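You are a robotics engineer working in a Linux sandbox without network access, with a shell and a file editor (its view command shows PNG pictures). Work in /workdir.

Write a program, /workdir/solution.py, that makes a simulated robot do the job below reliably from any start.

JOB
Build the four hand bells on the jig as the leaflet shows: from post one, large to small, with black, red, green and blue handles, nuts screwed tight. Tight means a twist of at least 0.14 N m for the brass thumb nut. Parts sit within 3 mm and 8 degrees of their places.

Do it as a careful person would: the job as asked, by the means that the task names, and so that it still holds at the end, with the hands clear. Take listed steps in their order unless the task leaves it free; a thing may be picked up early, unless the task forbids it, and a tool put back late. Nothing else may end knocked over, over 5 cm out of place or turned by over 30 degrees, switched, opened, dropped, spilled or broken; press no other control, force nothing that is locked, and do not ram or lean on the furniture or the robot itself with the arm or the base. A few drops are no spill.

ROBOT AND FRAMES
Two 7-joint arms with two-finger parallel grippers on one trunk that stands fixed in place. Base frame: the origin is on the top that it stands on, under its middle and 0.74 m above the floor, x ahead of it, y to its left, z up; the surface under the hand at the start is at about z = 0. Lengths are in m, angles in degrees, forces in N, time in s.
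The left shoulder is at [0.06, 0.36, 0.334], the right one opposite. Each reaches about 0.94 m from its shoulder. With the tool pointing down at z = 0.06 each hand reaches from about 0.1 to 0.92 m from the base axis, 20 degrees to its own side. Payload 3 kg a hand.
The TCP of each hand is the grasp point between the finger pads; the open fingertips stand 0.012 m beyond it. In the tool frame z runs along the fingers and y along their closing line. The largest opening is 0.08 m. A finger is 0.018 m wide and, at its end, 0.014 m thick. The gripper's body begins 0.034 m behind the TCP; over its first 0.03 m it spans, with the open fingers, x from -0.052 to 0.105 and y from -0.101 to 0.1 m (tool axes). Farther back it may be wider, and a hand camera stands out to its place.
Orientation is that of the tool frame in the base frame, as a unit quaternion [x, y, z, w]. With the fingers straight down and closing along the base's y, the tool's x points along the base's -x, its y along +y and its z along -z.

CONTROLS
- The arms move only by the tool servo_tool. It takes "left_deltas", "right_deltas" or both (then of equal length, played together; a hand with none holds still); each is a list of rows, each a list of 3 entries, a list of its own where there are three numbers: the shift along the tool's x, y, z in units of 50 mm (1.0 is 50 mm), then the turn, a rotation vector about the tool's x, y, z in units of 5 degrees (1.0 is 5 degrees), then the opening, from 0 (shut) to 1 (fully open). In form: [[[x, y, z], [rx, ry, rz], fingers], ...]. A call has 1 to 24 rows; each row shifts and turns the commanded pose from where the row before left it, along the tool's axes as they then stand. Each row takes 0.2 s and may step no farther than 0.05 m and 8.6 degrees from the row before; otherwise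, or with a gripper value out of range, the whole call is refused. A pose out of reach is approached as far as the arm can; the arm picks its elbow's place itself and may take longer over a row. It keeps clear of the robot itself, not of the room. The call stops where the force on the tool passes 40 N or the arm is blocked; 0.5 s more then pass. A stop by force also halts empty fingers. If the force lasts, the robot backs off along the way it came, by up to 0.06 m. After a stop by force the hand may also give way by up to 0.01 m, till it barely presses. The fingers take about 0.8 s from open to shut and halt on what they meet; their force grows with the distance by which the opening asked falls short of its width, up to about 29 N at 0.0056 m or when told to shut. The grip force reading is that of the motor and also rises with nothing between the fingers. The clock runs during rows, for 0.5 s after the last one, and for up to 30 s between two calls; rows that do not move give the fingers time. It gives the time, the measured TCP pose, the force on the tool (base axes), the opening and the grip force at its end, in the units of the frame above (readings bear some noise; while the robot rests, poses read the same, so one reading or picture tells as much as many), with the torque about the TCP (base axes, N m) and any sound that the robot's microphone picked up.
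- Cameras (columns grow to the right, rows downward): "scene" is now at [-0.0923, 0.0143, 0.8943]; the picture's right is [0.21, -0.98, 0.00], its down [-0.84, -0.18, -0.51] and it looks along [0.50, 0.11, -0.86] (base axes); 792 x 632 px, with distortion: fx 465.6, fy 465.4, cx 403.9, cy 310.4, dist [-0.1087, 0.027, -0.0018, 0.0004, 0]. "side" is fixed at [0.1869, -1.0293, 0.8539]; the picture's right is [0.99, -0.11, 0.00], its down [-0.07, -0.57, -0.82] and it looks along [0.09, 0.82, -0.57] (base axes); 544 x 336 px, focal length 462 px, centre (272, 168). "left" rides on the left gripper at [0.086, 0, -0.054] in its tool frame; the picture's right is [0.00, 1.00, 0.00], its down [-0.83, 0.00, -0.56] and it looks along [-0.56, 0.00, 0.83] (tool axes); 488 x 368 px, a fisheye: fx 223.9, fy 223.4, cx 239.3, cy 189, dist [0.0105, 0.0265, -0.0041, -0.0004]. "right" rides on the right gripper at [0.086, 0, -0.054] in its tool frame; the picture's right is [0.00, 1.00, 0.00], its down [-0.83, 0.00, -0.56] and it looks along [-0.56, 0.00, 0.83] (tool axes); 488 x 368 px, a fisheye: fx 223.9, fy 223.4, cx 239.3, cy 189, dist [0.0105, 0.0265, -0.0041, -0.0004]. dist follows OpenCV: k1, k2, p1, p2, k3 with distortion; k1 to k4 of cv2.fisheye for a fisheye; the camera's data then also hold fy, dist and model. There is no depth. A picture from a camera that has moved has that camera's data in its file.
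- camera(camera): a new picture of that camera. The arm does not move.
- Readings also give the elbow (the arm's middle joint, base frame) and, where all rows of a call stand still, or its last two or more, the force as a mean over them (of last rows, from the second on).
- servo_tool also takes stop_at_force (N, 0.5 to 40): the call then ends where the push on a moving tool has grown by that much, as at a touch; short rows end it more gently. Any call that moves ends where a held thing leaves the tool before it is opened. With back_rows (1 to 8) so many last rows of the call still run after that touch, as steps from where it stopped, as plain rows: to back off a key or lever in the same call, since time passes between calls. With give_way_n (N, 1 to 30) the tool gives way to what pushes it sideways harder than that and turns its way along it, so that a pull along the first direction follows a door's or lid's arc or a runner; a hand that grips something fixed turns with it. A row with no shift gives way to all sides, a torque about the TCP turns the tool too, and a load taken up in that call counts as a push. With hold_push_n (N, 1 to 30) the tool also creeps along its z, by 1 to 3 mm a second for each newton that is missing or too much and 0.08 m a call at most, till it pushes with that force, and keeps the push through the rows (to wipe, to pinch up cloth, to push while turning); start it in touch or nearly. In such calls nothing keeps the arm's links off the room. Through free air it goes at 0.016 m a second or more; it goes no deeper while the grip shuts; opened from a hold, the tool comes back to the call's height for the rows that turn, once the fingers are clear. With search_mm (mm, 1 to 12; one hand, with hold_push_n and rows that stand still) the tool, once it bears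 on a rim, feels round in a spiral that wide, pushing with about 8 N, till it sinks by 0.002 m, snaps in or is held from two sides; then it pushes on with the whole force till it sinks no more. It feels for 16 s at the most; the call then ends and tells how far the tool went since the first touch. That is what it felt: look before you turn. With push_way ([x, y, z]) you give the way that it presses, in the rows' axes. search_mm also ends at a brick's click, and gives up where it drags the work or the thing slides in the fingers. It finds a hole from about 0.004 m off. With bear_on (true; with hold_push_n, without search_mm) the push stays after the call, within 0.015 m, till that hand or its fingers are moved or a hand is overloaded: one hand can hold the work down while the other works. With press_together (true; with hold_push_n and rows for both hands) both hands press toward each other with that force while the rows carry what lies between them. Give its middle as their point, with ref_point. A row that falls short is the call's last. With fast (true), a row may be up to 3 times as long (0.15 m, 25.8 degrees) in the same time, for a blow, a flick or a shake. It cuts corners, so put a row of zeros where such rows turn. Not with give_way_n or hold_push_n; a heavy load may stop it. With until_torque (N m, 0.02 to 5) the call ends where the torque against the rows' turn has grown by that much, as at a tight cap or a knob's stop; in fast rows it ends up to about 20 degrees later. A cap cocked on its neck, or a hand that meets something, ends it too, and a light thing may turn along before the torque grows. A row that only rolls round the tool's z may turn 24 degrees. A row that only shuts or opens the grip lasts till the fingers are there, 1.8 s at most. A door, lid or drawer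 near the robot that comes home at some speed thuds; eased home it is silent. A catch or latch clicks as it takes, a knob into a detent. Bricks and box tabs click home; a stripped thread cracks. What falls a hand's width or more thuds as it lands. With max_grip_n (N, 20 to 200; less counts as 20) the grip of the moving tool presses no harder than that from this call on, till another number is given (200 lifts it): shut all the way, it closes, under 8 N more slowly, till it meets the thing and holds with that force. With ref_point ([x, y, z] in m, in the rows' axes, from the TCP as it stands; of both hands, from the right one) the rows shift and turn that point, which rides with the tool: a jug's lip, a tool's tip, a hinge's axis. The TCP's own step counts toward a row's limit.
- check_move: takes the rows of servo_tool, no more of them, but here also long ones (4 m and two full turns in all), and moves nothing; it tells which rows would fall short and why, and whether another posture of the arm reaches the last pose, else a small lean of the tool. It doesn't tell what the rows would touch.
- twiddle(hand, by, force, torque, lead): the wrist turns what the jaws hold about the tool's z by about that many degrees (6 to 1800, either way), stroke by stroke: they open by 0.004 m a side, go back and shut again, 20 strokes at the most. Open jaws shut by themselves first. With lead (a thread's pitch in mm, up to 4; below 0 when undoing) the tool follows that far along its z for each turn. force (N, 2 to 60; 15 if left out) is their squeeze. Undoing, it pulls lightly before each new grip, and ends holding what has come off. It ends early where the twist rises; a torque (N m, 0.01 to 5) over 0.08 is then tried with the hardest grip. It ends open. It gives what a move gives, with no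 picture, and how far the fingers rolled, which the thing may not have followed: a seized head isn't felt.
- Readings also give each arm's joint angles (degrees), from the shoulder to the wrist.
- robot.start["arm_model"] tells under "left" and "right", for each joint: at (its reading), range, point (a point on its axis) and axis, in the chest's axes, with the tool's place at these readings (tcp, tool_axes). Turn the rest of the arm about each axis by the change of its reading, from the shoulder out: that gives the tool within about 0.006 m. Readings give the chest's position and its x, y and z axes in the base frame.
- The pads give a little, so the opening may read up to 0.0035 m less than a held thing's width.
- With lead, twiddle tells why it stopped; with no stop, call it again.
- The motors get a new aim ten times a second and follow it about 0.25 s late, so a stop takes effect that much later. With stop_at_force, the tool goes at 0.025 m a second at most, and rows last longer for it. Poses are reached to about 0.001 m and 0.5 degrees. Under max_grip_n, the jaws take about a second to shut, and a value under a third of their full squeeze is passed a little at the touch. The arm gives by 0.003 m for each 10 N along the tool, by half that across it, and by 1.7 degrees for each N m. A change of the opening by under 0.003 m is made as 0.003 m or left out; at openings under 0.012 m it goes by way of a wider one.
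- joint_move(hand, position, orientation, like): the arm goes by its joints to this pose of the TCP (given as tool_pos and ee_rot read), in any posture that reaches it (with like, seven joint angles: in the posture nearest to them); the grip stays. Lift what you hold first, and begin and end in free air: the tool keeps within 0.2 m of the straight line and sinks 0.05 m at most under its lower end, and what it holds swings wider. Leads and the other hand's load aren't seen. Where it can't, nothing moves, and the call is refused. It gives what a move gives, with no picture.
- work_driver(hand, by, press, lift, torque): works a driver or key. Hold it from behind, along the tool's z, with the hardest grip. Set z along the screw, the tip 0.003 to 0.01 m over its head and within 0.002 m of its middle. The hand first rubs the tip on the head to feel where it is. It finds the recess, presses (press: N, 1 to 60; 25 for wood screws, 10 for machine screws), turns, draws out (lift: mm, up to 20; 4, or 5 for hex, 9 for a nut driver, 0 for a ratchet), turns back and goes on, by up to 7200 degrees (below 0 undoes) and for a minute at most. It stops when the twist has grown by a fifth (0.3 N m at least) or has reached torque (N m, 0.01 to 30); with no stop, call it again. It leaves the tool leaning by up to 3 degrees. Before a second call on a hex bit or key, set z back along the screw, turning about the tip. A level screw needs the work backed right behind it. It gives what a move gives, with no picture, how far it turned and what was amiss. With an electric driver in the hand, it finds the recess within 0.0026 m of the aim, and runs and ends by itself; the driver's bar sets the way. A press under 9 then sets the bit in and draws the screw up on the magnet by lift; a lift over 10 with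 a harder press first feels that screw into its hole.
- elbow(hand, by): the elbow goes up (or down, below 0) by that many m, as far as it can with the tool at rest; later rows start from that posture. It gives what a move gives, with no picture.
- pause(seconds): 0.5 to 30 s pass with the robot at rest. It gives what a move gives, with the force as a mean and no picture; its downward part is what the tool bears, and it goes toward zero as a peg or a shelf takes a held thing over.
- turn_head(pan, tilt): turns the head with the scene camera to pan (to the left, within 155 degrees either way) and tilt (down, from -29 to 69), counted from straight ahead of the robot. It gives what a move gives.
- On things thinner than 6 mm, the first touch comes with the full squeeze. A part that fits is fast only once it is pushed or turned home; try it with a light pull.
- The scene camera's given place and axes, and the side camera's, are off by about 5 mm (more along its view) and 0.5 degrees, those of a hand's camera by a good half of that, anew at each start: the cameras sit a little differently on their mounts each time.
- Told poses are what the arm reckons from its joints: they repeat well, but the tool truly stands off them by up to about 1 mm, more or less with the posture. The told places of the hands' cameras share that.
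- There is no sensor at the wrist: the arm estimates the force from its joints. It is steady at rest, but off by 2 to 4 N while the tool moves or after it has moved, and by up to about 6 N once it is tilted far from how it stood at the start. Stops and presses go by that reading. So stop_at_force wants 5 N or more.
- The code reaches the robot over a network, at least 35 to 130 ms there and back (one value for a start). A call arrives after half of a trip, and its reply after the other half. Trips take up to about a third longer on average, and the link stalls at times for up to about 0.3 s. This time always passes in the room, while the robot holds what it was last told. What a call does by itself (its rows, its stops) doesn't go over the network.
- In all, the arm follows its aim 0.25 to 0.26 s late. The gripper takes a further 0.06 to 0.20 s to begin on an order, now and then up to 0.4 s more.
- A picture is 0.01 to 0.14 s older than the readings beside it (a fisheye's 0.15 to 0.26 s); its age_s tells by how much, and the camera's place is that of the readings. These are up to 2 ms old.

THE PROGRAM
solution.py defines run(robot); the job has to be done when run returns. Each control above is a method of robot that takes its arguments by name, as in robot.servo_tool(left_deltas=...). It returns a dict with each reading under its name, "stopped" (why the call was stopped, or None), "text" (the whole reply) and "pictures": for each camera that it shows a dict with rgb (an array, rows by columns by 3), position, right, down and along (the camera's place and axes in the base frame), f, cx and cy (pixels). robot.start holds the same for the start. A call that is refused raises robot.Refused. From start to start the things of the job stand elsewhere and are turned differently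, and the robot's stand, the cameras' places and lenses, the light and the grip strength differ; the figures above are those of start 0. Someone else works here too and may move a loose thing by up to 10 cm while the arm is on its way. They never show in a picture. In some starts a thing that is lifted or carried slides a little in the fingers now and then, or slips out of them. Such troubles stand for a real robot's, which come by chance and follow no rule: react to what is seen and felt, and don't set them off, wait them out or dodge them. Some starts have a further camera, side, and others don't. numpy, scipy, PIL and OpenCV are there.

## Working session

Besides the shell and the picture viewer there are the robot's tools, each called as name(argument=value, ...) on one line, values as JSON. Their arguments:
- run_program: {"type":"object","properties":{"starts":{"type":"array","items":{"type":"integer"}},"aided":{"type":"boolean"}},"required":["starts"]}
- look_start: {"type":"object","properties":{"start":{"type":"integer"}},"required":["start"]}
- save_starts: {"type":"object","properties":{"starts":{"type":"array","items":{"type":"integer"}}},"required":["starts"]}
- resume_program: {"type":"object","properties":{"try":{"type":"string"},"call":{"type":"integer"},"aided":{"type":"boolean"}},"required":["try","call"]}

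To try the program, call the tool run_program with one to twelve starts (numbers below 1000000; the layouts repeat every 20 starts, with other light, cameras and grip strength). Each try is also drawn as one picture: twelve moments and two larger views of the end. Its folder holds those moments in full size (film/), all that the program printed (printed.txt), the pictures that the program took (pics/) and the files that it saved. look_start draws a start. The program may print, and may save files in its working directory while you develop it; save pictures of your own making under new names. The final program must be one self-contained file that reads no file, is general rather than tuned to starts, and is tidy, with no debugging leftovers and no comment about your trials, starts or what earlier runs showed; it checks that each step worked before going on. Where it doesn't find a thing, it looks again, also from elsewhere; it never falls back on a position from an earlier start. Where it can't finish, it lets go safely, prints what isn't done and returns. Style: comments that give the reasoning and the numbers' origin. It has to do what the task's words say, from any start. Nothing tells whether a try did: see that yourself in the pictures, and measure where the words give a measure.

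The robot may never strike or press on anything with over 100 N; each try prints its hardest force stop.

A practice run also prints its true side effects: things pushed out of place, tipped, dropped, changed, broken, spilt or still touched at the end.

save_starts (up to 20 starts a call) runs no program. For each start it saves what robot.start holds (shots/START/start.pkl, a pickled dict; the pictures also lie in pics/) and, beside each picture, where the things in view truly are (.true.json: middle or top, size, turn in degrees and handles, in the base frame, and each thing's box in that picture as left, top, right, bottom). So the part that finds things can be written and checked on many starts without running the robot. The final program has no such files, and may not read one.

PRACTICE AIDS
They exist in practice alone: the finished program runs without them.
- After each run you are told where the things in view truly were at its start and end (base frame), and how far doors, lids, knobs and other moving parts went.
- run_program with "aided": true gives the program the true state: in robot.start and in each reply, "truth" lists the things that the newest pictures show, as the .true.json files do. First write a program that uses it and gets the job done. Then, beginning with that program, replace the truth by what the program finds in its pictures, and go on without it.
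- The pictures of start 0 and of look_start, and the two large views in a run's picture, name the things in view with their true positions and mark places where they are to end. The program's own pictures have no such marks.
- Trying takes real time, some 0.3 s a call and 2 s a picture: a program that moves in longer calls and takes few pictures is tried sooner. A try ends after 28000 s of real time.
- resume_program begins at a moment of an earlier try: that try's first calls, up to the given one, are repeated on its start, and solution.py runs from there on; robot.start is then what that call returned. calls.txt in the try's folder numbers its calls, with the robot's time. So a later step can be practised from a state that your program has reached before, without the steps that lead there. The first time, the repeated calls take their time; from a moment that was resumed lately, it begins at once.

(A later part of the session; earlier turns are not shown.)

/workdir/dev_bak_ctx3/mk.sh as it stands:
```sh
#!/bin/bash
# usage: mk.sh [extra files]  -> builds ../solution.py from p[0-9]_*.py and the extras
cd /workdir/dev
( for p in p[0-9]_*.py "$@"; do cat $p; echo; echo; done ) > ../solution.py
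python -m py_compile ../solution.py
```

```bash
cd /workdir/dev; wc -l p*.py; cat mk.sh; cat dbg.py; cat p1_core.py
```

```text
   388 p1_core.py
    84 p2_fit.py
   180 p3_shapes.py
   431 p4_see.py
   160 p5_plan.py
   256 p6_bench.py
   239 p7_fit.py
   268 p8_right.py
   169 p9_job.py
     8 probe.py
  2183 total
#!/bin/bash
# usage: mk.sh [extra files]  -> builds ../solution.py from p[0-9]_*.py and the extras; with none, the log lines are stripped
cd /workdir/dev
python - "$@" <<'P'
import sys,glob,re
text="\n\n\n".join(open(f).read().strip("\n") for f in sorted(glob.glob('p[0-9]_*.py'))+sys.argv[1:])+"\n"
if len(sys.argv)==1:
    text=re.sub(r'(?m)^ *log\(.*\n','',text)
    # section rules of one width
    text=re.sub(r'(?m)^# -{5,} (.*)$',lambda m:"# "+"-"*(117-len(m[1]))+" "+m[1],text)
open('../solution.py','w').write(text)
P
python -m py_compile ../solution.py
# ---- development only
import json as _json
_LOG=[]
def _f(x):
    if isinstance(x,Part): return f"{x.shape.name}@{_f(x.base)}"+("" if x.axis[2]>0.999 else f"ax{bearing(x.axis):.0f}/{math.degrees(math.acos(x.axis[2])):.0f}")
    if isinstance(x,Grip): return f"<{x.side[0]} {_f(x.point)} y{x.yaw:.0f} p{x.pitch:.0f} o{(x.opening-x.width)*1e3:.0f} m{x.merit:.0f}>"
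    if isinstance(x,np.ndarray): return "("+",".join(f"{v*1e3:.1f}" for v in x.ravel())+")"
    if isinstance(x,(float,np.floating)): return f"{x:.4f}"
    return str(x)
_N=[0,0];_CAP=[1900]
def log(*a):
    with open('log.txt','a') as f: f.write(f"c{_N[0]} p{_N[1]} "+" ".join(_f(x) for x in a)+"\n")
class _Spy:
    def __init__(s,r): s.r=r;s.start=r.start;s.Refused=r.Refused
    def __getattr__(s,n):
        def f(**k):
            if _N[0]>_CAP[0]: raise SystemExit('call cap')
            try: out=getattr(s.r,n)(**k);_N[0]+=1
            except s.Refused as e: log('REFUSED',n,np.array(k.get('position',[0.])),str(e)[:90]);raise
            if n=='camera':_N[1]+=1
            hp=out.get('hardest press of base, trunk or arm so far')
            if hp and hp!=_LOG[-1:] and [hp]!=_LOG[-1:]: _LOG.append(hp);log('HARD',n,hp,k.get('position'));_print('HARD PRESS',hp)
            if out.get('stopped'): log('STOP',n,out['stopped'][:110].replace('the force on the tool changed by as much as was asked; the commanded pose now','touch')[:70])
            if 'sound' in out.get('text','').lower() or 'heard' in out.get('text','').lower(): log('SOUND',[l for l in out['text'].split('\n') if 'sound' in l.lower() or 'heard' in l.lower()])
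            if n=='camera' and out.get('truth'):
                with open('truth.jsonl','a') as g: g.write(_json.dumps([_N[1],out['truth']])+'\n')
            return out
        return f
_print=print
def print(*a): log('PRINT',*a);_print(*a)
_cal=Bench.calibrate
def _cal2(self,c):
    _cal(self,c);log('mounts',_json.dumps({s:a.mount.tolist() for s,a in self.arms.items()}))
Bench.calibrate=_cal2
_st=Bench.stock
def _st2(self,c,*a):
    _st(self,c,*a);log('stock',self.trays[c].centre,round(self.trays[c].yaw,1),*self.loose[c])
Bench.stock=_st2
_rj=Bench.read_jig
def _rj2(self):
    _rj(self);log('jig',self.jig.centre,self.jig.yaw)
Bench.read_jig=_rj2
_run=run
def run(robot):
    t=time.process_time()
    try:_run(_Spy(robot))
    except SystemExit: _print('CALL CAP')
    finally: log('cpu',time.process_time()-t)
"""Builds four hand bells on their jig: rods, cups, ferrules, handles and nuts, as the leaflet shows.

The head's camera finds the jig and the two trays; the hands' cameras find the parts, by laying the
outlines of their known shapes on the pictures. Each part is looked at again just before it is
taken, felt onto its post or rod, and seen in its place before the next one is fetched. Parts that
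lie on their side or have fallen are stood up first. Poses of a hand are chosen by merit: points for
reach, for room and for handiness, of which only the differences count.

Lengths are in metres and angles in degrees, in the base frame unless a comment says otherwise.
The sizes of parts, fixtures and hands were measured in the cameras' pictures.
"""
import math
import time
from contextlib import contextmanager, suppress
from dataclasses import dataclass, replace
from functools import cache, cached_property
from itertools import product
from operator import itemgetter

import cv2
import numpy as np
from scipy import ndimage
from scipy.optimize import least_squares, linear_sum_assignment
from scipy.spatial.transform import Rotation

MM = 0.001
UP = np.array([0.0, 0.0, 1.0])


class Trouble(Exception):
    """A step did not work out; the caller looks again and retries, or gives the step up."""


class Short(Trouble):
    """An arm did not get to where it was sent."""


class Missing(Trouble):
    """A search of the whole table found no part that a hand can take."""


@contextmanager
def noting_failure(failures, thing):
    """Adds a thing to a list if the steps inside run into trouble."""
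    try:
        yield
    except Trouble:
        failures.append(thing)
        raise


# ---------------------------------------------------------------------------------- geometry

def unit(v):
    return v / np.linalg.norm(v, axis=-1, keepdims=True)


def heading(yaw):
    """The level unit vector at this angle from the base's x."""
    return np.array([math.cos(math.radians(yaw)), math.sin(math.radians(yaw)), 0.0])


def bearing(v):
    return math.degrees(math.atan2(v[1], v[0]))


def wrap(angle, period=360.0):
    return (angle + period / 2) % period - period / 2


def at(point, z):
    return np.array([point[0], point[1], z])


def apart(a, b):
    """Distance as seen from above."""
    return math.hypot(a[0] - b[0], a[1] - b[1])


def hand_axes(yaw, pitch=0.0):
    """Tool axes (columns). At pitch 0 the fingers point down and the hand's camera faces `yaw`;
    a positive pitch turns the hand about its closing line so that the camera rises."""
    return Rotation.from_euler("yz", [pitch, yaw], degrees=True).as_matrix() @ np.diag([-1.0, 1.0, -1.0])


# -------------------------------------------------------------------------------- kinematics

# Link lengths and joint ranges as robot.start["arm_model"] lays them out.
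UPPER_ARM, FOREARM, KNEE, WRIST_OFFSET, HAND_LENGTH = 0.316, 0.384, 0.0825, 0.088, 0.207
SHOULDER = {"left": np.array([0.06, 0.36, 0.334]), "right": np.array([0.06, -0.36, 0.334])}
# The fourth joint is kept above 45: the arm is straight, and can pull no more, at 27.
JOINT_LOW = np.array([-164, -99, -164, 45, -164, -33, -209])
JOINT_HIGH = np.array([164, 99, 164, 174, 164, 179, 119])


def angle_about(a, b, axis):
    return np.degrees(np.arctan2((np.cross(a, b) * axis).sum(-1), (a * b).sum(-1)))


def postures(side, point, axes):
    """Joint angles (rows) that reach a tool pose. The last joint is swept; it fixes the wrist's
    centre, the triangle shoulder-elbow-wrist gives the elbow, and the joint axes give the rest."""
    mirror = 1 if side == "right" else -1
    q7 = np.tile(np.arange(JOINT_LOW[6], JOINT_HIGH[6], 3.0), 2)
    branch = np.repeat([1, -1], len(q7) // 2)
    roll = np.radians(q7 * mirror)[:, None]
    offset = -np.cos(roll) * axes[:, 0] + np.sin(roll) * axes[:, 1]
    axis6 = np.cross(offset, axes[:, 2])
    span = point - HAND_LENGTH * axes[:, 2] - WRIST_OFFSET * offset - SHOULDER[side]
    length, along = np.linalg.norm(span, axis=1), unit(span)
    upper, fore = math.hypot(UPPER_ARM, KNEE), math.hypot(FOREARM, KNEE)
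    with np.errstate(invalid="ignore", divide="ignore"):
        inner = np.arccos((upper ** 2 + fore ** 2 - length ** 2) / (2 * upper * fore))
        q4 = np.pi - inner + math.atan2(KNEE, UPPER_ARM) + math.atan2(KNEE, FOREARM)
        slant = np.arcsin(upper * np.sin(inner) / length) + math.atan2(KNEE, FOREARM)
        share = (along * axis6).sum(1)
        across = unit(axis6 - share[:, None] * along)
        cosine = -share / np.sqrt(1 - share ** 2) / np.tan(slant)
        sine = branch * np.sqrt(1 - cosine ** 2)
    swing = cosine[:, None] * across + sine[:, None] * np.cross(along, across)
    axis5 = np.cos(slant)[:, None] * along + np.sin(slant)[:, None] * swing
    axis4 = np.cross(along, swing)
    axis3 = np.cos(slant - q4)[:, None] * along + np.sin(slant - q4)[:, None] * swing
    q5, q6 = angle_about(axis4, axis6, axis5), angle_about(axis5, axes[:, 2], axis6)
    found = []
    for lean in (1, -1):
        # Within 4 degrees of upright, the first and third joints turn alike; the first then takes it all.
        q1 = np.where(axis3[:, 2] > math.cos(math.radians(4)), np.arctan2(-axis4[:, 0], axis4[:, 1]),
                      np.arctan2(lean * axis3[:, 1], lean * axis3[:, 0]))
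        q2 = np.arctan2(axis3[:, 0] * np.cos(q1) + axis3[:, 1] * np.sin(q1), axis3[:, 2])
        q3 = angle_about(np.c_[-np.sin(q1), np.cos(q1), 0 * q1], axis4, axis3)
        found.append(np.c_[mirror * np.degrees(q1), np.degrees(q2), mirror * q3, np.degrees(q4), mirror * q5, q6, q7])
    found = np.vstack(found)
    return found[np.isfinite(found).all(1)]


def best_posture(side, point, axes, slack=0):
    """The easiest elbow-up posture for a pose and its ease (higher is better), or (None, -inf). Plans
    keep a margin in each joint, of which `slack` degrees are given up."""
    q = postures(side, point, axes)
    # A degree of the elbow's range is worth more travel of the hand than one of any other joint.
    room = (np.minimum(q - JOINT_LOW, JOINT_HIGH - q) * [1, 1, 1, 2.5, 1, 1, 1]).min(1)
    usable = (room > 8 - slack) & (abs(q[:, 2]) < 60 + slack) & (abs(q[:, 4]) < 75 + slack)
    if not usable.any():
        return None, -math.inf
    ease = np.where(usable, np.minimum(room, 40) - 0.25 * abs(q[:, 2]) - 0.1 * abs(q[:, 4]), -math.inf)
    return q[ease.argmax()], ease.max()


# ------------------------------------------------------------------------------------ cameras

CAMERA_IN_TOOL = np.array([0.086, 0.0, -0.054])
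CAMERA_AXES = np.array([[0, 1, 0], [-0.826, 0, -0.5636], [-0.5636, 0, 0.826]])  # right, down, along


class View:
    """A picture with its camera. `mount` corrects the told camera pose: a shift and a rotation
    vector (radians), both in the camera's own axes."""

    def __init__(self, picture, mount=np.zeros(6)):
        self.picture, self.mount = picture, mount
        self.rgb = np.asarray(picture["rgb"], np.float32)
        told = Rotation.from_matrix([picture["right"], picture["down"], picture["along"]]).as_matrix()
        self.axes = Rotation.from_rotvec(mount[3:]).as_matrix().T @ told
        self.eye = np.asarray(picture["position"], float) + mount[:3] @ told
        self.focal = np.array([picture["f"], picture.get("fy", picture["f"])])
        self.centre = np.array([picture["cx"], picture["cy"]])
        self.dist = np.asarray(picture.get("dist", np.zeros(5)), float)
        self.fisheye = picture.get("model") == "fisheye"
        self.likenesses = {}

    def pixels(self, points):
        """Picture coordinates of points (any array with 3 in its last axis)."""
        c = (np.asarray(points) - self.eye) @ self.axes.T
        k = self.dist
        if self.fisheye:
            radius = np.hypot(c[..., 0], c[..., 1]) + 1e-12
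            angle = np.arctan2(radius, c[..., 2])
            a2 = angle * angle
            scale = angle * (1 + a2 * (k[0] + a2 * (k[1] + a2 * (k[2] + a2 * k[3])))) / radius
            flat = c[..., :2] * scale[..., None]
        else:
            x, y = (np.clip(c[..., i] / np.maximum(c[..., 2], 1e-6), -2, 2) for i in (0, 1))
            r2 = x * x + y * y
            scale = 1 + r2 * (k[0] + r2 * (k[1] + r2 * k[4]))
            flat = np.stack([x * scale + 2 * k[2] * x * y + k[3] * (r2 + 2 * x * x),
                             y * scale + 2 * k[3] * x * y + k[2] * (r2 + 2 * y * y)], -1)
        return flat * self.focal + self.centre

    def sample(self, image, points):
        """Values of a picture-sized image at 3D points; 0 outside the picture."""
        uv = self.pixels(points).astype(np.float32)
        rows = uv.reshape(-1, uv.shape[-2], 2)
        values = cv2.remap(image, rows[..., 0], rows[..., 1], cv2.INTER_LINEAR)
        return values.reshape(uv.shape[:-1] + image.shape[2:])

    @cached_property
    def clear(self):
        """1 where the picture shows the room: for a hand, inside the lens's circle and off the gripper."""
        rows, columns = np.indices(self.rgb.shape[:2])
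        across, down = (columns - self.centre[0]) / self.focal[0], (rows - self.centre[1]) / self.focal[1]
        if not self.fisheye:
            return np.ones(rows.shape, np.float32)
        return ((np.hypot(across, down) < 1.03) & (down < np.where(abs(across) < 0.28, 0.52, 0.19))).astype(np.float32)

    @cached_property
    def tint(self):
        """Log red/green, log blue/green and log brightness, each relative to the table's wood.
        The wood is taken from the warmer of the bright pixels, which undoes the camera's cast."""
        logs = np.log(cv2.GaussianBlur(self.rgb, (0, 0), 0.7) + 8)
        tint = np.dstack([logs[..., 0] - logs[..., 1], logs[..., 2] - logs[..., 1], logs.mean(2)])
        pixels = tint[::2, ::2][self.clear[::2, ::2] > 0]
        pixels = pixels[pixels[:, 2] > np.quantile(pixels[:, 2], 0.45)]
        warmth = pixels[:, 0] - pixels[:, 1]
        low, high = np.quantile(warmth, [0.7, 0.92])
        return tint - np.median(pixels[(warmth >= low) & (warmth <= high)], 0)

    @cached_property
    def slopes(self):
        """Change of each colour per pixel along the rows and columns, relative to the light there."""
        light = cv2.GaussianBlur(self.rgb.mean(2), (0, 0), 6)[..., None] + 15
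        smooth = cv2.GaussianBlur(self.rgb, (0, 0), 0.7)
        return [cv2.Scharr(smooth, -1, *order) / 32 / light for order in ((1, 0), (0, 1))]


# --------------------------------------------------------------------------------------- arms

FULL_OPENING = 0.08
# At this height a held rod's clapper passes over the finished bells (0.17), and the wrist, which
# ends 0.29 behind the TCP, passes under the wall shelf and its lamp (0.63).
TRAVEL_Z = 0.27
TRAVEL_X = 0.5  # a swing stays this near, clear of the leaflet's top and of the wall
STILL = [0.0, 0.0, 0.0]


class Arm:
    """One arm. Rows of servo_tool add up on the commanded pose, so that pose is kept here as
    `point` and `axes`; `reached` is what the arm tells."""

    def __init__(self, robot, side):
        self.robot, self.side = robot, side
        self.reply = robot.start
        self.opening = self.reading("finger_gap")
        self.mount = np.zeros(6)
        self.parked = False
        self.take_stock()

    def reading(self, name):
        return self.reply[f"{self.side}_{name}"]

    @property
    def reached(self):
        return np.array(self.reading("tool_pos"), float)

    def take_stock(self):
        self.point, self.axes = self.reached, Rotation.from_quat(self.reading("ee_rot")).as_matrix()

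    def rows_to(self, point, axes, step):
        """Equal rows from the commanded pose to a new one (a row may turn 8.6 degrees at most)."""
        turn = Rotation.from_matrix(self.axes.T @ axes).as_rotvec()
        count = math.ceil(max(1, np.linalg.norm(point - self.point) / step, np.degrees(np.linalg.norm(turn)) / 8))
        grip = min(1.0, self.opening / FULL_OPENING)
        rows = []
        for i in range(count):
            frame = self.axes @ Rotation.from_rotvec(turn * i / count).as_matrix()
            shift = frame.T @ (point - self.point) / count
            rows.append([(shift / 0.05).tolist(), (np.degrees(turn / count) / 5).tolist(), grip])
        return rows

    def play(self, rows, **options):
        self.reply = self.robot.servo_tool(**{f"{self.side}_deltas": rows}, **options)
        return self.reply["stopped"]

    def glide(self, point=None, axes=None, step=0.04, **options):
        """Moves the tool along a straight line. Returns whether a stop cut the move short."""
        point = self.point if point is None else np.asarray(point, float)
        axes = self.axes if axes is None else axes
        rows = self.rows_to(point, axes, step)
        stopped = any(self.play(rows[first:first + 24], **options) for first in range(0, len(rows), 24))
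        if stopped:
            # The commanded pose stays on the line, about where the tool has come to.
            way = point - self.point
            point = self.point + way * ((self.reached - self.point) @ way) / (way @ way + 1e-12)
        self.take_stock()
        if np.linalg.norm(self.point - point) < 4 * MM and np.abs(self.axes - axes).max() < 0.03:
            self.point, self.axes = point, axes
        elif not stopped:
            raise Short(f"the {self.side} arm fell short of {np.round(point, 3)}")
        return stopped

    def move(self, point=None, axes=None):
        """A move that should meet nothing."""
        if self.glide(point, axes):
            raise Trouble(f"the {self.side} arm was stopped: {self.reply['stopped']}")

    def shove(self, shift, **options):
        """A short move in contact, after which the hand need not be where it was sent."""
        self.play(self.rows_to(self.point + shift, self.axes, 4 * MM), **options)
        self.take_stock()

    def centre_on(self, point, axes):
        """Goes to a point, then takes out what friction has left of the sideways error."""
        self.move(point, axes)
        miss = at(point - self.reached, 0)
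        if np.linalg.norm(miss) > 0.4 * MM:
            self.move(self.point + miss)

    def lower_to(self, z, step=5 * MM):
        """Goes down gently. Returns whether the hand got there before it met something. The force
        reading is off by up to 4 N on the move, so a touch has to be twice that."""
        return not self.glide(at(self.point, z), step=step, stop_at_force=8)

    def set_fingers(self, opening):
        self.opening = opening
        self.play([[STILL, STILL, min(1.0, opening / FULL_OPENING)]])

    def squeeze(self, width):
        """Shuts the fingers on something about `width` wide, and returns the gap. They come in by
        steps, since a blow from one finger can shoot a round part out sideways. Under 0.012 they
        cannot be stepped."""
        steps = np.arange(self.opening - 4 * MM, max(width - 3 * MM, 0.012), -4 * MM)
        self.opening = 0
        self.play([[STILL, STILL, float(opening / FULL_OPENING)] for opening in (*steps, 0)])
        return self.reading("finger_gap")

    def pose_at(self, angles):
        """The tool's point and axes at these joint angles."""
        model = self.robot.start["arm_model"][self.side]
        point, axes = np.array(model["tcp"]), np.transpose(model["tool_axes"])
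        for pivot, axis, turn in reversed(list(zip(model["point"], model["axis"], angles - model["at"]))):
            rotation = Rotation.from_rotvec(np.radians(turn) * np.array(axis)).as_matrix()
            point, axes = pivot + rotation @ (point - pivot), rotation @ axes
        return point + self.robot.start["chest position"], axes

    def swing(self, point, axes, posture):
        """One move by the joints. Returns False if the robot refuses it."""
        try:
            self.reply = self.robot.joint_move(hand=self.side, position=point.tolist(), like=posture.tolist(),
                                               orientation=Rotation.from_matrix(axes).as_quat().tolist())
        except self.robot.Refused:
            return False
        self.point, self.axes = point, axes
        if self.reply["stopped"]:
            self.take_stock()
            raise Trouble(f"the {self.side} arm was stopped: {self.reply['stopped']}")
        return True

    def rise(self):
        """Goes up to the travel height. Near a shoulder, or far from its own, the arm may not get so
        high; it then draws toward the middle of its reach."""
        middle = np.array([TRAVEL_X, SHOULDER[self.side][1] / 2, 0])
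        for step in (0, 0.06, 0.06, 0.06):
            with suppress(Short):
                if abs(self.point[2] - TRAVEL_Z) > MM:
                    self.move(at(self.point + step * heading(bearing(middle - self.point)), TRAVEL_Z))
                return
        raise Short(f"the {self.side} arm cannot rise")

    def go(self, point, axes):
        """Goes to a pose by way of the travel height, in the best posture for it. A long move by the
        joints bulges up and outward, so it is cut into short ones whose ends are drawn back in."""
        high = at(point, TRAVEL_Z)
        posture = best_posture(self.side, high, axes, slack=15)[0]  # it was planned to within a centimetre
        if posture is None:
            raise Short(f"the {self.side} arm cannot reach {np.round(point, 3)}")
        self.rise()
        for pieces in (1, 3):
            first = np.array(self.reading("joint angles"))
            count = pieces * math.ceil((abs(posture - first) / [45, 25, 45, 25, 45, 30, 360]).max())
            for angles in np.linspace(first, posture, count + 1)[1:-1]:
                (x, y, _), between = self.pose_at(angles)
                self.swing(np.array([min(x, TRAVEL_X), y, TRAVEL_Z]), between, angles)
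            if self.swing(high, axes, posture):
                return self.move(point)
        raise Short(f"the {self.side} arm finds no way to {np.round(point, 3)}")

    def look(self):
        # A fisheye's picture is up to 0.26 s old, so the arm has to have been at rest that long.
        time.sleep(0.4)
        return View(self.robot.camera(camera=self.side)["pictures"][self.side], self.mount)


def viewpoint(target, distance, yaw, lean, pitch):
    """Tool pose that puts the hand's camera `distance` from a target, seeing it toward `yaw`
    at `lean` from straight down."""
    axes = hand_axes(yaw, pitch)
    sight = math.sin(math.radians(lean)) * heading(yaw) - math.cos(math.radians(lean)) * UP
    return target - distance * sight - axes @ CAMERA_IN_TOOL, axes
```

```bash
cd /workdir/dev; cat p2_fit.py p3_shapes.py p5_plan.py
```

```text
# ------------------------------------------------------------------- fitting outlines to edges

def level_grid(centre, half, pitch):
    """Points of a level square grid; its columns run along the base's x, its rows along y."""
    steps = np.arange(-round(half / pitch), round(half / pitch) + 1) * pitch
    return centre + np.stack([*np.meshgrid(steps, steps), np.zeros((len(steps), len(steps)))], -1)


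def polygon(corners, spacing=1 * MM):
    """An outline (points and their tangents) along a closed polygon."""
    points, tangents = [], []
    for start, end in zip(corners, np.roll(corners, -1, 0)):
        count = max(1, round(np.linalg.norm(end - start) / spacing))
        points.append(start + np.outer((np.arange(count) + 0.5) / count, end - start))
        tangents.append(np.tile(unit(end - start), (count, 1)))
    return np.vstack(points), np.vstack(tangents)


def rectangle(centre, yaw, length, width, spacing=1 * MM):
    corners = [(-1, -1), (1, -1), (1, 1), (-1, 1)]
    return polygon(np.array([centre + (a * length * heading(yaw) + b * width * heading(yaw + 90)) / 2
                             for a, b in corners]), spacing)


def circle(centre, radius, count=48):
    angle = np.linspace(0, 2 * np.pi, count, endpoint=False)
    ring = np.c_[np.cos(angle), np.sin(angle), 0 * angle]
    return centre + radius * ring, np.cross(UP, ring)


def joined(*outlines):
    return tuple(np.vstack(column) for column in zip(*outlines))


def edge_strength(view, outline, shifts):
    """For each shift of an outline: how sharply the picture changes across it, from 0 to 1."""
    points, tangents = outline
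    along = unit(view.pixels(points + 0.1 * MM * tangents) - view.pixels(points))
    moved = points + shifts[:, None]
    slope_x, slope_y = (view.sample(slopes, moved) for slopes in view.slopes)
    across = slope_x * along[:, 1:] - slope_y * along[:, :1]
    # Saturating, so that a highlight's edge counts no more than a plain one.
    return np.tanh(np.linalg.norm(across, axis=2) / 0.3).mean(1)


def fit_shift(pairs, reach, plane=np.eye(3)[:2], doubt=0.0):
    """The shift within `plane` that lays outlines best on the edges of their views, and the
    strength of those edges. `pairs` holds (view, outline). A shift by all of `reach` has to find
    edges that are stronger by `doubt`."""
    best = np.zeros(3)
    for half, pitch in ((reach, 0.5 * MM), (0.5 * MM, 0.1 * MM)):
        shifts = best + level_grid(np.zeros(3), half, pitch).reshape(-1, 3)[:, :2] @ plane
        strength = np.mean([edge_strength(view, outline, shifts) for view, outline in pairs], 0)
        choice = np.argmax(strength - doubt * ((shifts / reach) ** 2).sum(1))
        best = shifts[choice]
    return best, strength[choice]


# The outline of a dark pad of the open gripper as the hand's camera sees it, in tool axes.
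PAD = np.array([[8.8, 49.0, 9.4], [8.8, 39.6, 9.4], [-8.8, 40.1, 9.4],
                [-8.8, 40.1, -5.8], [-8.8, 48.3, -6.1], [8.8, 48.7, -5.8]]) * MM


def fit_mount(views):
    """Finds the error of a hand camera's told pose from where it sees the two open pads. That
    makes it right at the TCP, where it matters. Also returns how clear the pads' edges were."""
    # The mean of several pictures keeps the pads and washes out what lies behind them.
    picture = dict(views[-1].picture, rgb=np.mean([view.rgb for view in views], 0))
    told = View(picture)
    axes = told.axes.T @ CAMERA_AXES
    outlines = [polygon(told.eye + (PAD * [1, side, 1] - CAMERA_IN_TOOL) @ axes.T) for side in (-1, 1)]
    middles = np.array([points.mean(0) for points, _ in outlines])
    likely_error = np.array([2 * MM, 2 * MM, 5 * MM, 0.004, 0.004, 0.004])  # from the cameras' data
    mount = np.zeros(6)
    for reach in (10 * MM, 2 * MM, 1 * MM):
        view = View(picture, mount)
        shifts, strengths = zip(*(fit_shift([(view, outline)], reach, axes.T[1:]) for outline in outlines))
        seen = view.pixels(middles + shifts)

        def misses(x):
            return np.r_[(View(picture, x * likely_error).pixels(middles) - seen).ravel() / 0.1, x]

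        mount = least_squares(misses, np.zeros(6)).x * likely_error
    return mount, min(strengths)
# ---------------------------------------------------------------------------------- the parts

class Shape:
    """A turned part. `profile` lists (height, radius) in mm; `rings` the circles on it that show
    from above, such as its bore."""

    def __init__(self, name, colour, profile, rings=()):
        self.name, self.colour = name, colour
        self.profile = np.array(profile, float) * MM
        self.rings = np.array(rings, float).reshape(-1, 2) * MM
        self.height, self.radius = self.profile.max(0)
        # On its side, its axis dips by the angle (radians) that brings its weight lowest.
        from_weight = self.profile - [0.35 * self.height, 0]
        self.dip = min(np.radians(np.arange(-20, 20, 0.25)),
                       key=lambda dip: (from_weight @ [math.sin(dip), math.cos(dip)]).max())

    def radius_at(self, height):
        return np.interp(height, *self.profile.T)

    def outline(self, view, base):
        """The edges that a camera sees of the part standing on `base`. Seen from the camera,
        level circles stay circles on a level plane, so the silhouette is the rim of their union."""
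        heights = np.union1d(self.profile[:, 0], np.arange(0, self.height, 1.5 * MM))
        radii = self.radius_at(heights)
        points, tangents = joined(*(circle(base + h * UP, r, 60) for h, r in zip(heights, radii)))
        drop = view.eye[2] - base[2] - heights
        flat = (points - view.eye)[:, :2] / (view.eye[2] - points[:, 2:])
        centres = (base - view.eye)[:2] / drop[:, None]
        depth = (radii / drop - np.linalg.norm(flat[:, None] - centres, axis=2)).max(1) * drop.mean()
        rim = np.flatnonzero(depth < 0.02 * MM)
        # Keep one point for each millimetre of the rim.
        rim = rim[np.unique((flat[rim] * drop.mean() / MM).round(), axis=0, return_index=True)[1]]
        return joined((points[rim], tangents[rim]), *(circle(base + h * UP, r, 40) for h, r in self.rings))


def cup_shape(name, height, mouth, waist):
    """A cup from its height and its radii at the mouth and at the waist, in mm."""
    skirt = [(0, mouth), (2, mouth - 0.5), (0.18 * height, 0.45 * waist + 0.55 * mouth), (0.4 * height, waist + 0.5)]
    dome = [(0.86 * height, waist), (0.92 * height, 0.8 * waist), (0.97 * height, 0.5 * waist), (height, 2.6)]
    return Shape(name, "brass", skirt + dome, [(height, 2.6)])


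CUPS = [cup_shape(f"{size} cup", 49 - 4 * i, 29.25 - 2.65 * i, 19.8 - 1.0 * i)
        for i, size in enumerate(("largest", "large", "small", "smallest"))]
FERRULE = Shape("ferrule", "copper", [(0, 8.9), (10, 8.9)], [(10, 8.9), (10, 3)])
HANDLE_PROFILE = [(0, 8.7), (3, 8.7), (12, 6.8), (20, 7.5), (30, 9.6), (40, 10.3), (47, 10), (52, 9)]
HANDLES = [Shape(f"{colour} handle", colour, HANDLE_PROFILE, [(52, 3)]) for colour in ("black", "red", "green", "blue")]
NUT = Shape("nut", "brass", [(0, 10.4), (11, 10.4), (11.1, 5), (14, 6.3), (17, 7), (20, 6.3), (22.5, 4.3), (25, 1)])
# The rod from its collar up; its square shank and its clapper hang 35 mm under the collar.
ROD = Shape("rod", "steel", [(0, 10.5), (2, 10.5), (2.1, 2.5), (75.5, 2.5), (77, 1.2)], [(2, 10.5)])
SHANK_WIDTH, SHANK_LENGTH, ROD_HANG = 0.012, 0.013, 0.035
# A rod that has fallen shows its shank as well.
FALLEN_ROD = Shape("rod", "steel", [(0, 7), (12.9, 7), *(ROD.profile + [SHANK_LENGTH, 0]) / MM])


def shaft_outline(view, tip, length):
    """The edges of the last stretch of a standing rod, up to its rounded tip."""
    shaft = Shape("shaft", None, [(0, 2.5), (length / MM - 1.5, 2.5), (length / MM, 1.2)])
    return shaft.outline(view, tip - length * UP)


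def shank_outline(view, base, yaw):
    """The edges that a level view shows of a hanging rod's shank, which ends at `base`, and of its collar."""
    corners = sorted((base + SHANK_WIDTH / math.sqrt(2) * heading(yaw + turn) for turn in range(45, 360, 90)),
                     key=lambda corner: apart(corner, view.eye))
    rim = 10.5 * MM * heading(bearing(base - view.eye) + 90)
    collar = base + SHANK_LENGTH * UP + np.array([rim, -rim, 2 * MM * UP - rim, 2 * MM * UP + rim])
    uprights = (polygon(np.array([corner, corner + SHANK_LENGTH * UP])) for corner in corners[:3])
    ends = (polygon(np.array([corners[0], corner]), 2 * MM) for corner in corners[1:3])
    return joined(polygon(collar), *uprights, *ends)


@dataclass(eq=False)
class Part:
    """A part somewhere: `base` is the middle of its lower face and `axis` points to its top."""
    shape: Shape
    base: np.ndarray
    axis: np.ndarray

    @property
    def tilt(self):
        return math.degrees(math.acos(np.clip(self.axis[2], -1, 1)))

    @property
    def upright(self):
        return self.tilt < 0.5

    @property
    def middle(self):
        return self.base + self.axis * self.shape.height / 2

    @property
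    def top(self):
        return self.base + self.axis * self.shape.height

    def turned_to(self, axis):
        """The part turned about its middle."""
        return Part(self.shape, self.middle - unit(axis) * self.shape.height / 2, unit(axis))

    def moved(self, shift):
        return replace(self, base=self.base + shift)

    def overlaps(self, other):
        return apart(self.middle, other.middle) < 0.8 * (self.shape.radius + other.shape.radius)

    def seen_from(self, point, axes):
        """The same part in the axes of a tool at this pose."""
        return Part(self.shape, axes.T @ (self.base - point), axes.T @ self.axis)

    def carried(self, point, axes):
        """Undoes seen_from."""
        return Part(self.shape, point + axes @ self.base, axes @ self.axis)

    def hoops(self):
        """Points on the part's surface: one circle for each entry of its profile."""
        across = unit(np.cross(self.axis, [0.3, 0.5, 0.8]))
        ring = circle(np.zeros(3), 1, 24)[0] @ [across, np.cross(self.axis, across), self.axis]
        return np.array([self.base + height * self.axis + radius * ring for height, radius in self.shape.profile])

    def surface(self):
        """Close-set points all over the part's side."""
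        hoops = self.hoops()
        return np.linspace(hoops[:-1], hoops[1:], 30).reshape(-1, 3)


@dataclass
class Frame:
    """A rectangular thing on the table; its length runs toward `yaw`."""
    centre: np.ndarray
    yaw: float
    length: float
    width: float

    def point(self, along, across, z):
        return at(self.centre + along * heading(self.yaw) + across * heading(self.yaw + 90), z)

    def holds(self, point, margin=0.0):
        offset = point - self.centre
        return ((abs(offset @ heading(self.yaw)) < self.length / 2 + margin)
                & (abs(offset @ heading(self.yaw + 90)) < self.width / 2 + margin))

    def outline(self, z, inset=0.0):
        return rectangle(at(self.centre, z), self.yaw, self.length - 2 * inset, self.width - 2 * inset, 4 * MM)

    def reversed(self):
        return replace(self, yaw=self.yaw + 180)


# The fixtures. A tray's length runs toward its pegs or rod holders.
JIG_SIZE, PLATE_TOP, POST_TOP = (0.33, 0.084), 0.022, 0.070
POST_SPACING, POST_WIDTH, SOCKET_WIDTH = 0.078, 0.018, 0.0135
CUP_TRAY_SIZE, SMALL_TRAY_SIZE = (0.257, 0.218), (0.220, 0.234)
TRAY_FLOOR, RIM_TOP, RIM_WIDTH = 0.006, 0.0145, 0.005
HOLDERS, HOLDER_TOP, HOLDER_WIDTH = [(0.095, (i - 1.5) * 0.05) for i in range(4)], 0.046, 0.024
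PEGS, PEG_TOP = [(0.068, (i - 1.5) * 0.051) for i in range(4)], 0.021
LEAFLET_SLOPE, LEAFLET_TOP, CLOTH_TOP = 1.75, 0.265, 0.12
STAND_FRONT = 0.1  # how far ahead the foot of the head's pole reaches


def post_top(jig, index):
    """The jig's length runs from post one (index 0) to post four."""
    return jig.point((index - 1.5) * POST_SPACING, 0, POST_TOP)


def post_outline(jig, index):
    return joined(*(rectangle(post_top(jig, index), jig.yaw, side, side) for side in (POST_WIDTH, SOCKET_WIDTH)))


def holders_outline(tray):
    return joined(*(rectangle(tray.point(*place, HOLDER_TOP), tray.yaw, side, side)
                    for place in HOLDERS for side in (HOLDER_WIDTH, SOCKET_WIDTH)))


def jig_outline(jig):
    return joined(jig.outline(PLATE_TOP), *(post_outline(jig, index) for index in range(4)))


def tray_outline(tray):
    """The edges of the rim's shaded inner wall; its outer edge is wood on wood and hardly shows."""
    return joined(tray.outline(RIM_TOP, RIM_WIDTH), tray.outline(TRAY_FLOOR, RIM_WIDTH))
# ------------------------------------------------------------------------ keeping the hand clear

def block(centre, top, radius=0.0, yaw=0.0, length=0.0, width=0.0):
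    """An obstacle: all that lies under `top` and within `radius` of a level rectangle."""
    return [*centre[:2], *heading(yaw)[:2], length / 2, width / 2, radius, top]


def part_blocks(part):
    blocks = []
    sin, cos = abs(part.axis[2]), math.hypot(*part.axis[:2])
    for (low, low_radius), (high, high_radius) in zip(part.shape.profile, part.shape.profile[1:]):
        middle, radius = part.base + part.axis * (low + high) / 2, max(low_radius, high_radius)
        top = middle[2] + sin * (high - low) / 2 + cos * radius
        blocks.append(block(middle, top, sin * radius, bearing(part.axis), cos * (high - low), 2 * (1 - sin) * radius))
    return blocks


def rim_blocks(frame, top=RIM_TOP):
    length, width = frame.length - RIM_WIDTH, frame.width - RIM_WIDTH
    return [block(frame.point(side * along / 2, side * across / 2, 0), top, RIM_WIDTH / 2,
                  frame.yaw, length - along, width - across)
            for side in (-1, 1) for along, across in ((length, 0), (0, width))]


# The arm that is not at work is parked pointing away from the job. A shoulder is 0.26 wide across
# its arm but only 0.12 along it, so this leaves the other hand the most room.
PARK_YAW, PARK_REACH = {"left": 115, "right": -115}, 0.6
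POLE = (-0.01, 0)
# The robot itself: the head's pole with its foot and bracket, and the arms' bases and shoulders.
ROBOT_BLOCKS = [block(POLE, 1.0, 0.04), block([0, 0], 0.1, 0.06), block([0.02, 0], 0.11, 0, 0, 0.12, 0.05),
                *(block(shoulder, 0.14, 0.085) for shoulder in SHOULDER.values()),
                *(block(SHOULDER[side], 0.45, 0.065, yaw + 90, 0.14) for side, yaw in PARK_YAW.items())]
WALL = block([0.72 + 0.5, 0], 1.0, 0, 0, 1.0, 4.0)  # it stands at x = 0.74 behind the table


def clearance(points, blocks):
    """The least distance from points to blocks, or 5 cm if it is more; negative inside one."""
    x, y, _, _, half_length, half_width, radius, top = blocks.T
    middle = points.mean(0)
    reach = np.linalg.norm(points - middle, axis=1).max() + 0.05 + half_length + half_width + radius
    near = (np.hypot(x - middle[0], y - middle[1]) < reach) & (top > points[:, 2].min() - 0.05)
    x, y, cos, sin, half_length, half_width, radius, top = blocks[near].T
    dx, dy = points[:, :1] - x, points[:, 1:2] - y
    along, across = abs(dx * cos + dy * sin) - half_length, abs(dy * cos - dx * sin) - half_width
    beside = np.hypot(np.maximum(along, 0), np.maximum(across, 0)) - radius
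    return np.maximum(beside, points[:, 2:] - top).min(initial=0.05)


def elbow_room(spot, blocks):
    """A bonus, as a length, for a spot far from what is taller than a rim: the palm is long and low."""
    return 0.3 * clearance(circle(at(spot, 0), 0.06)[0], blocks[blocks[:, -1] > 0.025])


def veil(view, blocks, trust):
    """Lessens the weight of the pixels that show these blocks."""
    ring = circle(np.zeros(3), 1, 32)[0][1::2]
    weight = np.ones_like(view.clear)
    for x, y, cos, sin, half_length, half_width, radius, top in blocks:
        corners = np.sign(ring) * [half_length, half_width, 0] + (radius + 1.5 * MM) * ring
        foot = polygon([x, y, 0] + corners @ [[cos, sin, 0], [-sin, cos, 0], UP], 0.01)[0]
        for loop in view.pixels(foot + np.linspace(0, top, 2 + round(top / (3 * MM)))[:, None, None] * UP):
            cv2.fillPoly(weight, [loop.round().astype(np.int32)], trust)
    view.clear *= weight


def box_points(xs, ys, zs, spacing):
    """Points on the faces of a box; its bounds and their spacing are in mm."""
    steps = [np.linspace(low, high, 1 + math.ceil(abs(high - low) / spacing)) for low, high in (xs, ys, zs)]
    grid = np.stack(np.meshgrid(*steps, indexing="ij"), -1) * MM
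    inside = np.zeros(grid.shape[:3], bool)
    inside[1:-1, 1:-1, 1:-1] = True
    return grid[~inside]


FINGERTIP, FINGER_HALF_WIDTH = 0.012, 0.009
# The hand behind its fingers, in tool axes.
HAND_BODY = np.vstack([
    box_points((-20, 20), (-103, 103), (-60, -34), 10),  # the palm
    box_points((-34, 34), (-103, 103), (-130, -60), 12),  # its back, up to the cable's plug
    box_points((-52, -26), (-16, 16), (-80, -38), 10),  # the box on its back
    box_points((20, 70), (-16, 16), (-80, -57), 10),  # the camera and its bracket
    box_points((80, 92), (-16, 16), (-80, -45), 10),
    box_points((92, 105), (-16, 16), (-80, -60), 10),
    box_points((44, 88), (-30, 30), (-160, -120), 12),  # the wrist
    *(circle(-z * UP, 0.055, 28)[0] for z in (0.14, 0.155, 0.17, 0.185, 0.2, 0.29))])


@cache
def finger_points(width, opening):
    """The room that the fingers need to close from an opening to a width. They thicken upward."""
    one = np.vstack([box_points((-9, 9), (width / MM / 2, opening / MM / 2 + thickness), zs, 3.5)
                     for zs, thickness in (((-5, 12), 14), ((-13, -5), 20), ((-34, -13), 26))])
    return np.vstack([one, one * [1, -1, 1]])


def finger_drop(pitch):
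    """How far the fingers' lowest corner hangs under the TCP."""
    return FINGERTIP * math.cos(math.radians(pitch)) + FINGER_HALF_WIDTH * abs(math.sin(math.radians(pitch)))


def reach_merit(grip):
    """How easily an arm reaches a pose from the travel height; -inf if it cannot."""
    if grip.point[2] > TRAVEL_Z:
        return -math.inf
    return rounded_reach_merit(grip.side, tuple(grip.point.round(2)), round(grip.yaw) % 360, round(grip.pitch))


@cache
def rounded_reach_merit(side, point, yaw, pitch):
    axes, merit = hand_axes(yaw, pitch), 25
    # The arm is folded most where its wrist passes the shoulder's height.
    for z in (point[2], max(point[2], SHOULDER[side][2] + HAND_LENGTH * axes[2, 2]), TRAVEL_Z):
        merit = min(merit, best_posture(side, at(point, z), axes)[1])
        if merit == -math.inf:
            return merit
    # An arm that reaches across the robot has to pass the head's pole: their radii add up to 0.11.
    gap = min(apart(link, POLE) for link in np.linspace(SHOULDER[side], point - HAND_LENGTH * axes[:, 2], 20))
    return merit - 2000 * max(0, 0.16 - gap) if gap > 0.125 else -math.inf


def room_merit(point, axes, width, opening, blocks):
    """How much room the hand has at a pose; -inf if it has none. The fingers' places are known to
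    a millimetre or two, the rest of the hand and what it passes only to several."""
    fingers = clearance(point + finger_points(width, opening) @ axes.T, blocks)
    if fingers <= 0:
        return -math.inf
    body = point + HAND_BODY @ axes.T
    rest = min(clearance(body, blocks), body[:, 2].min() - TRAY_FLOOR)
    return 40 * min(fingers / (5 * MM), 1) + 40 * min(rest / (20 * MM), 1) if rest > 4 * MM else -math.inf


@dataclass(eq=False)
class Grip:
    """A way of holding a part: the TCP's pose, the part's width there and the opening to come in with."""
    side: str
    point: np.ndarray
    yaw: float
    pitch: float
    width: float
    opening: float
    merit: float = 0.0
    rights: bool = False  # whether a lying part can be stood up from this grip

    @property
    def axes(self):
        return hand_axes(self.yaw, self.pitch)


def best_of(options, blocks, wanted=lambda grip: True):
    """The grip with the most merit, to which reach and room are added; None if none will do."""
    reachable = [replace(grip, merit=grip.merit + reach_merit(grip)) for grip in options]
    best = None
    for grip in sorted(reachable, key=lambda grip: -grip.merit):
        bar = best.merit if best else -math.inf
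        if grip.merit + 80 <= bar or grip.merit == -math.inf:
            break
        grip.merit += room_merit(grip.point, grip.axes, grip.width, grip.opening, blocks)
        if grip.merit > bar and wanted(grip):
            best = grip
    return best
```

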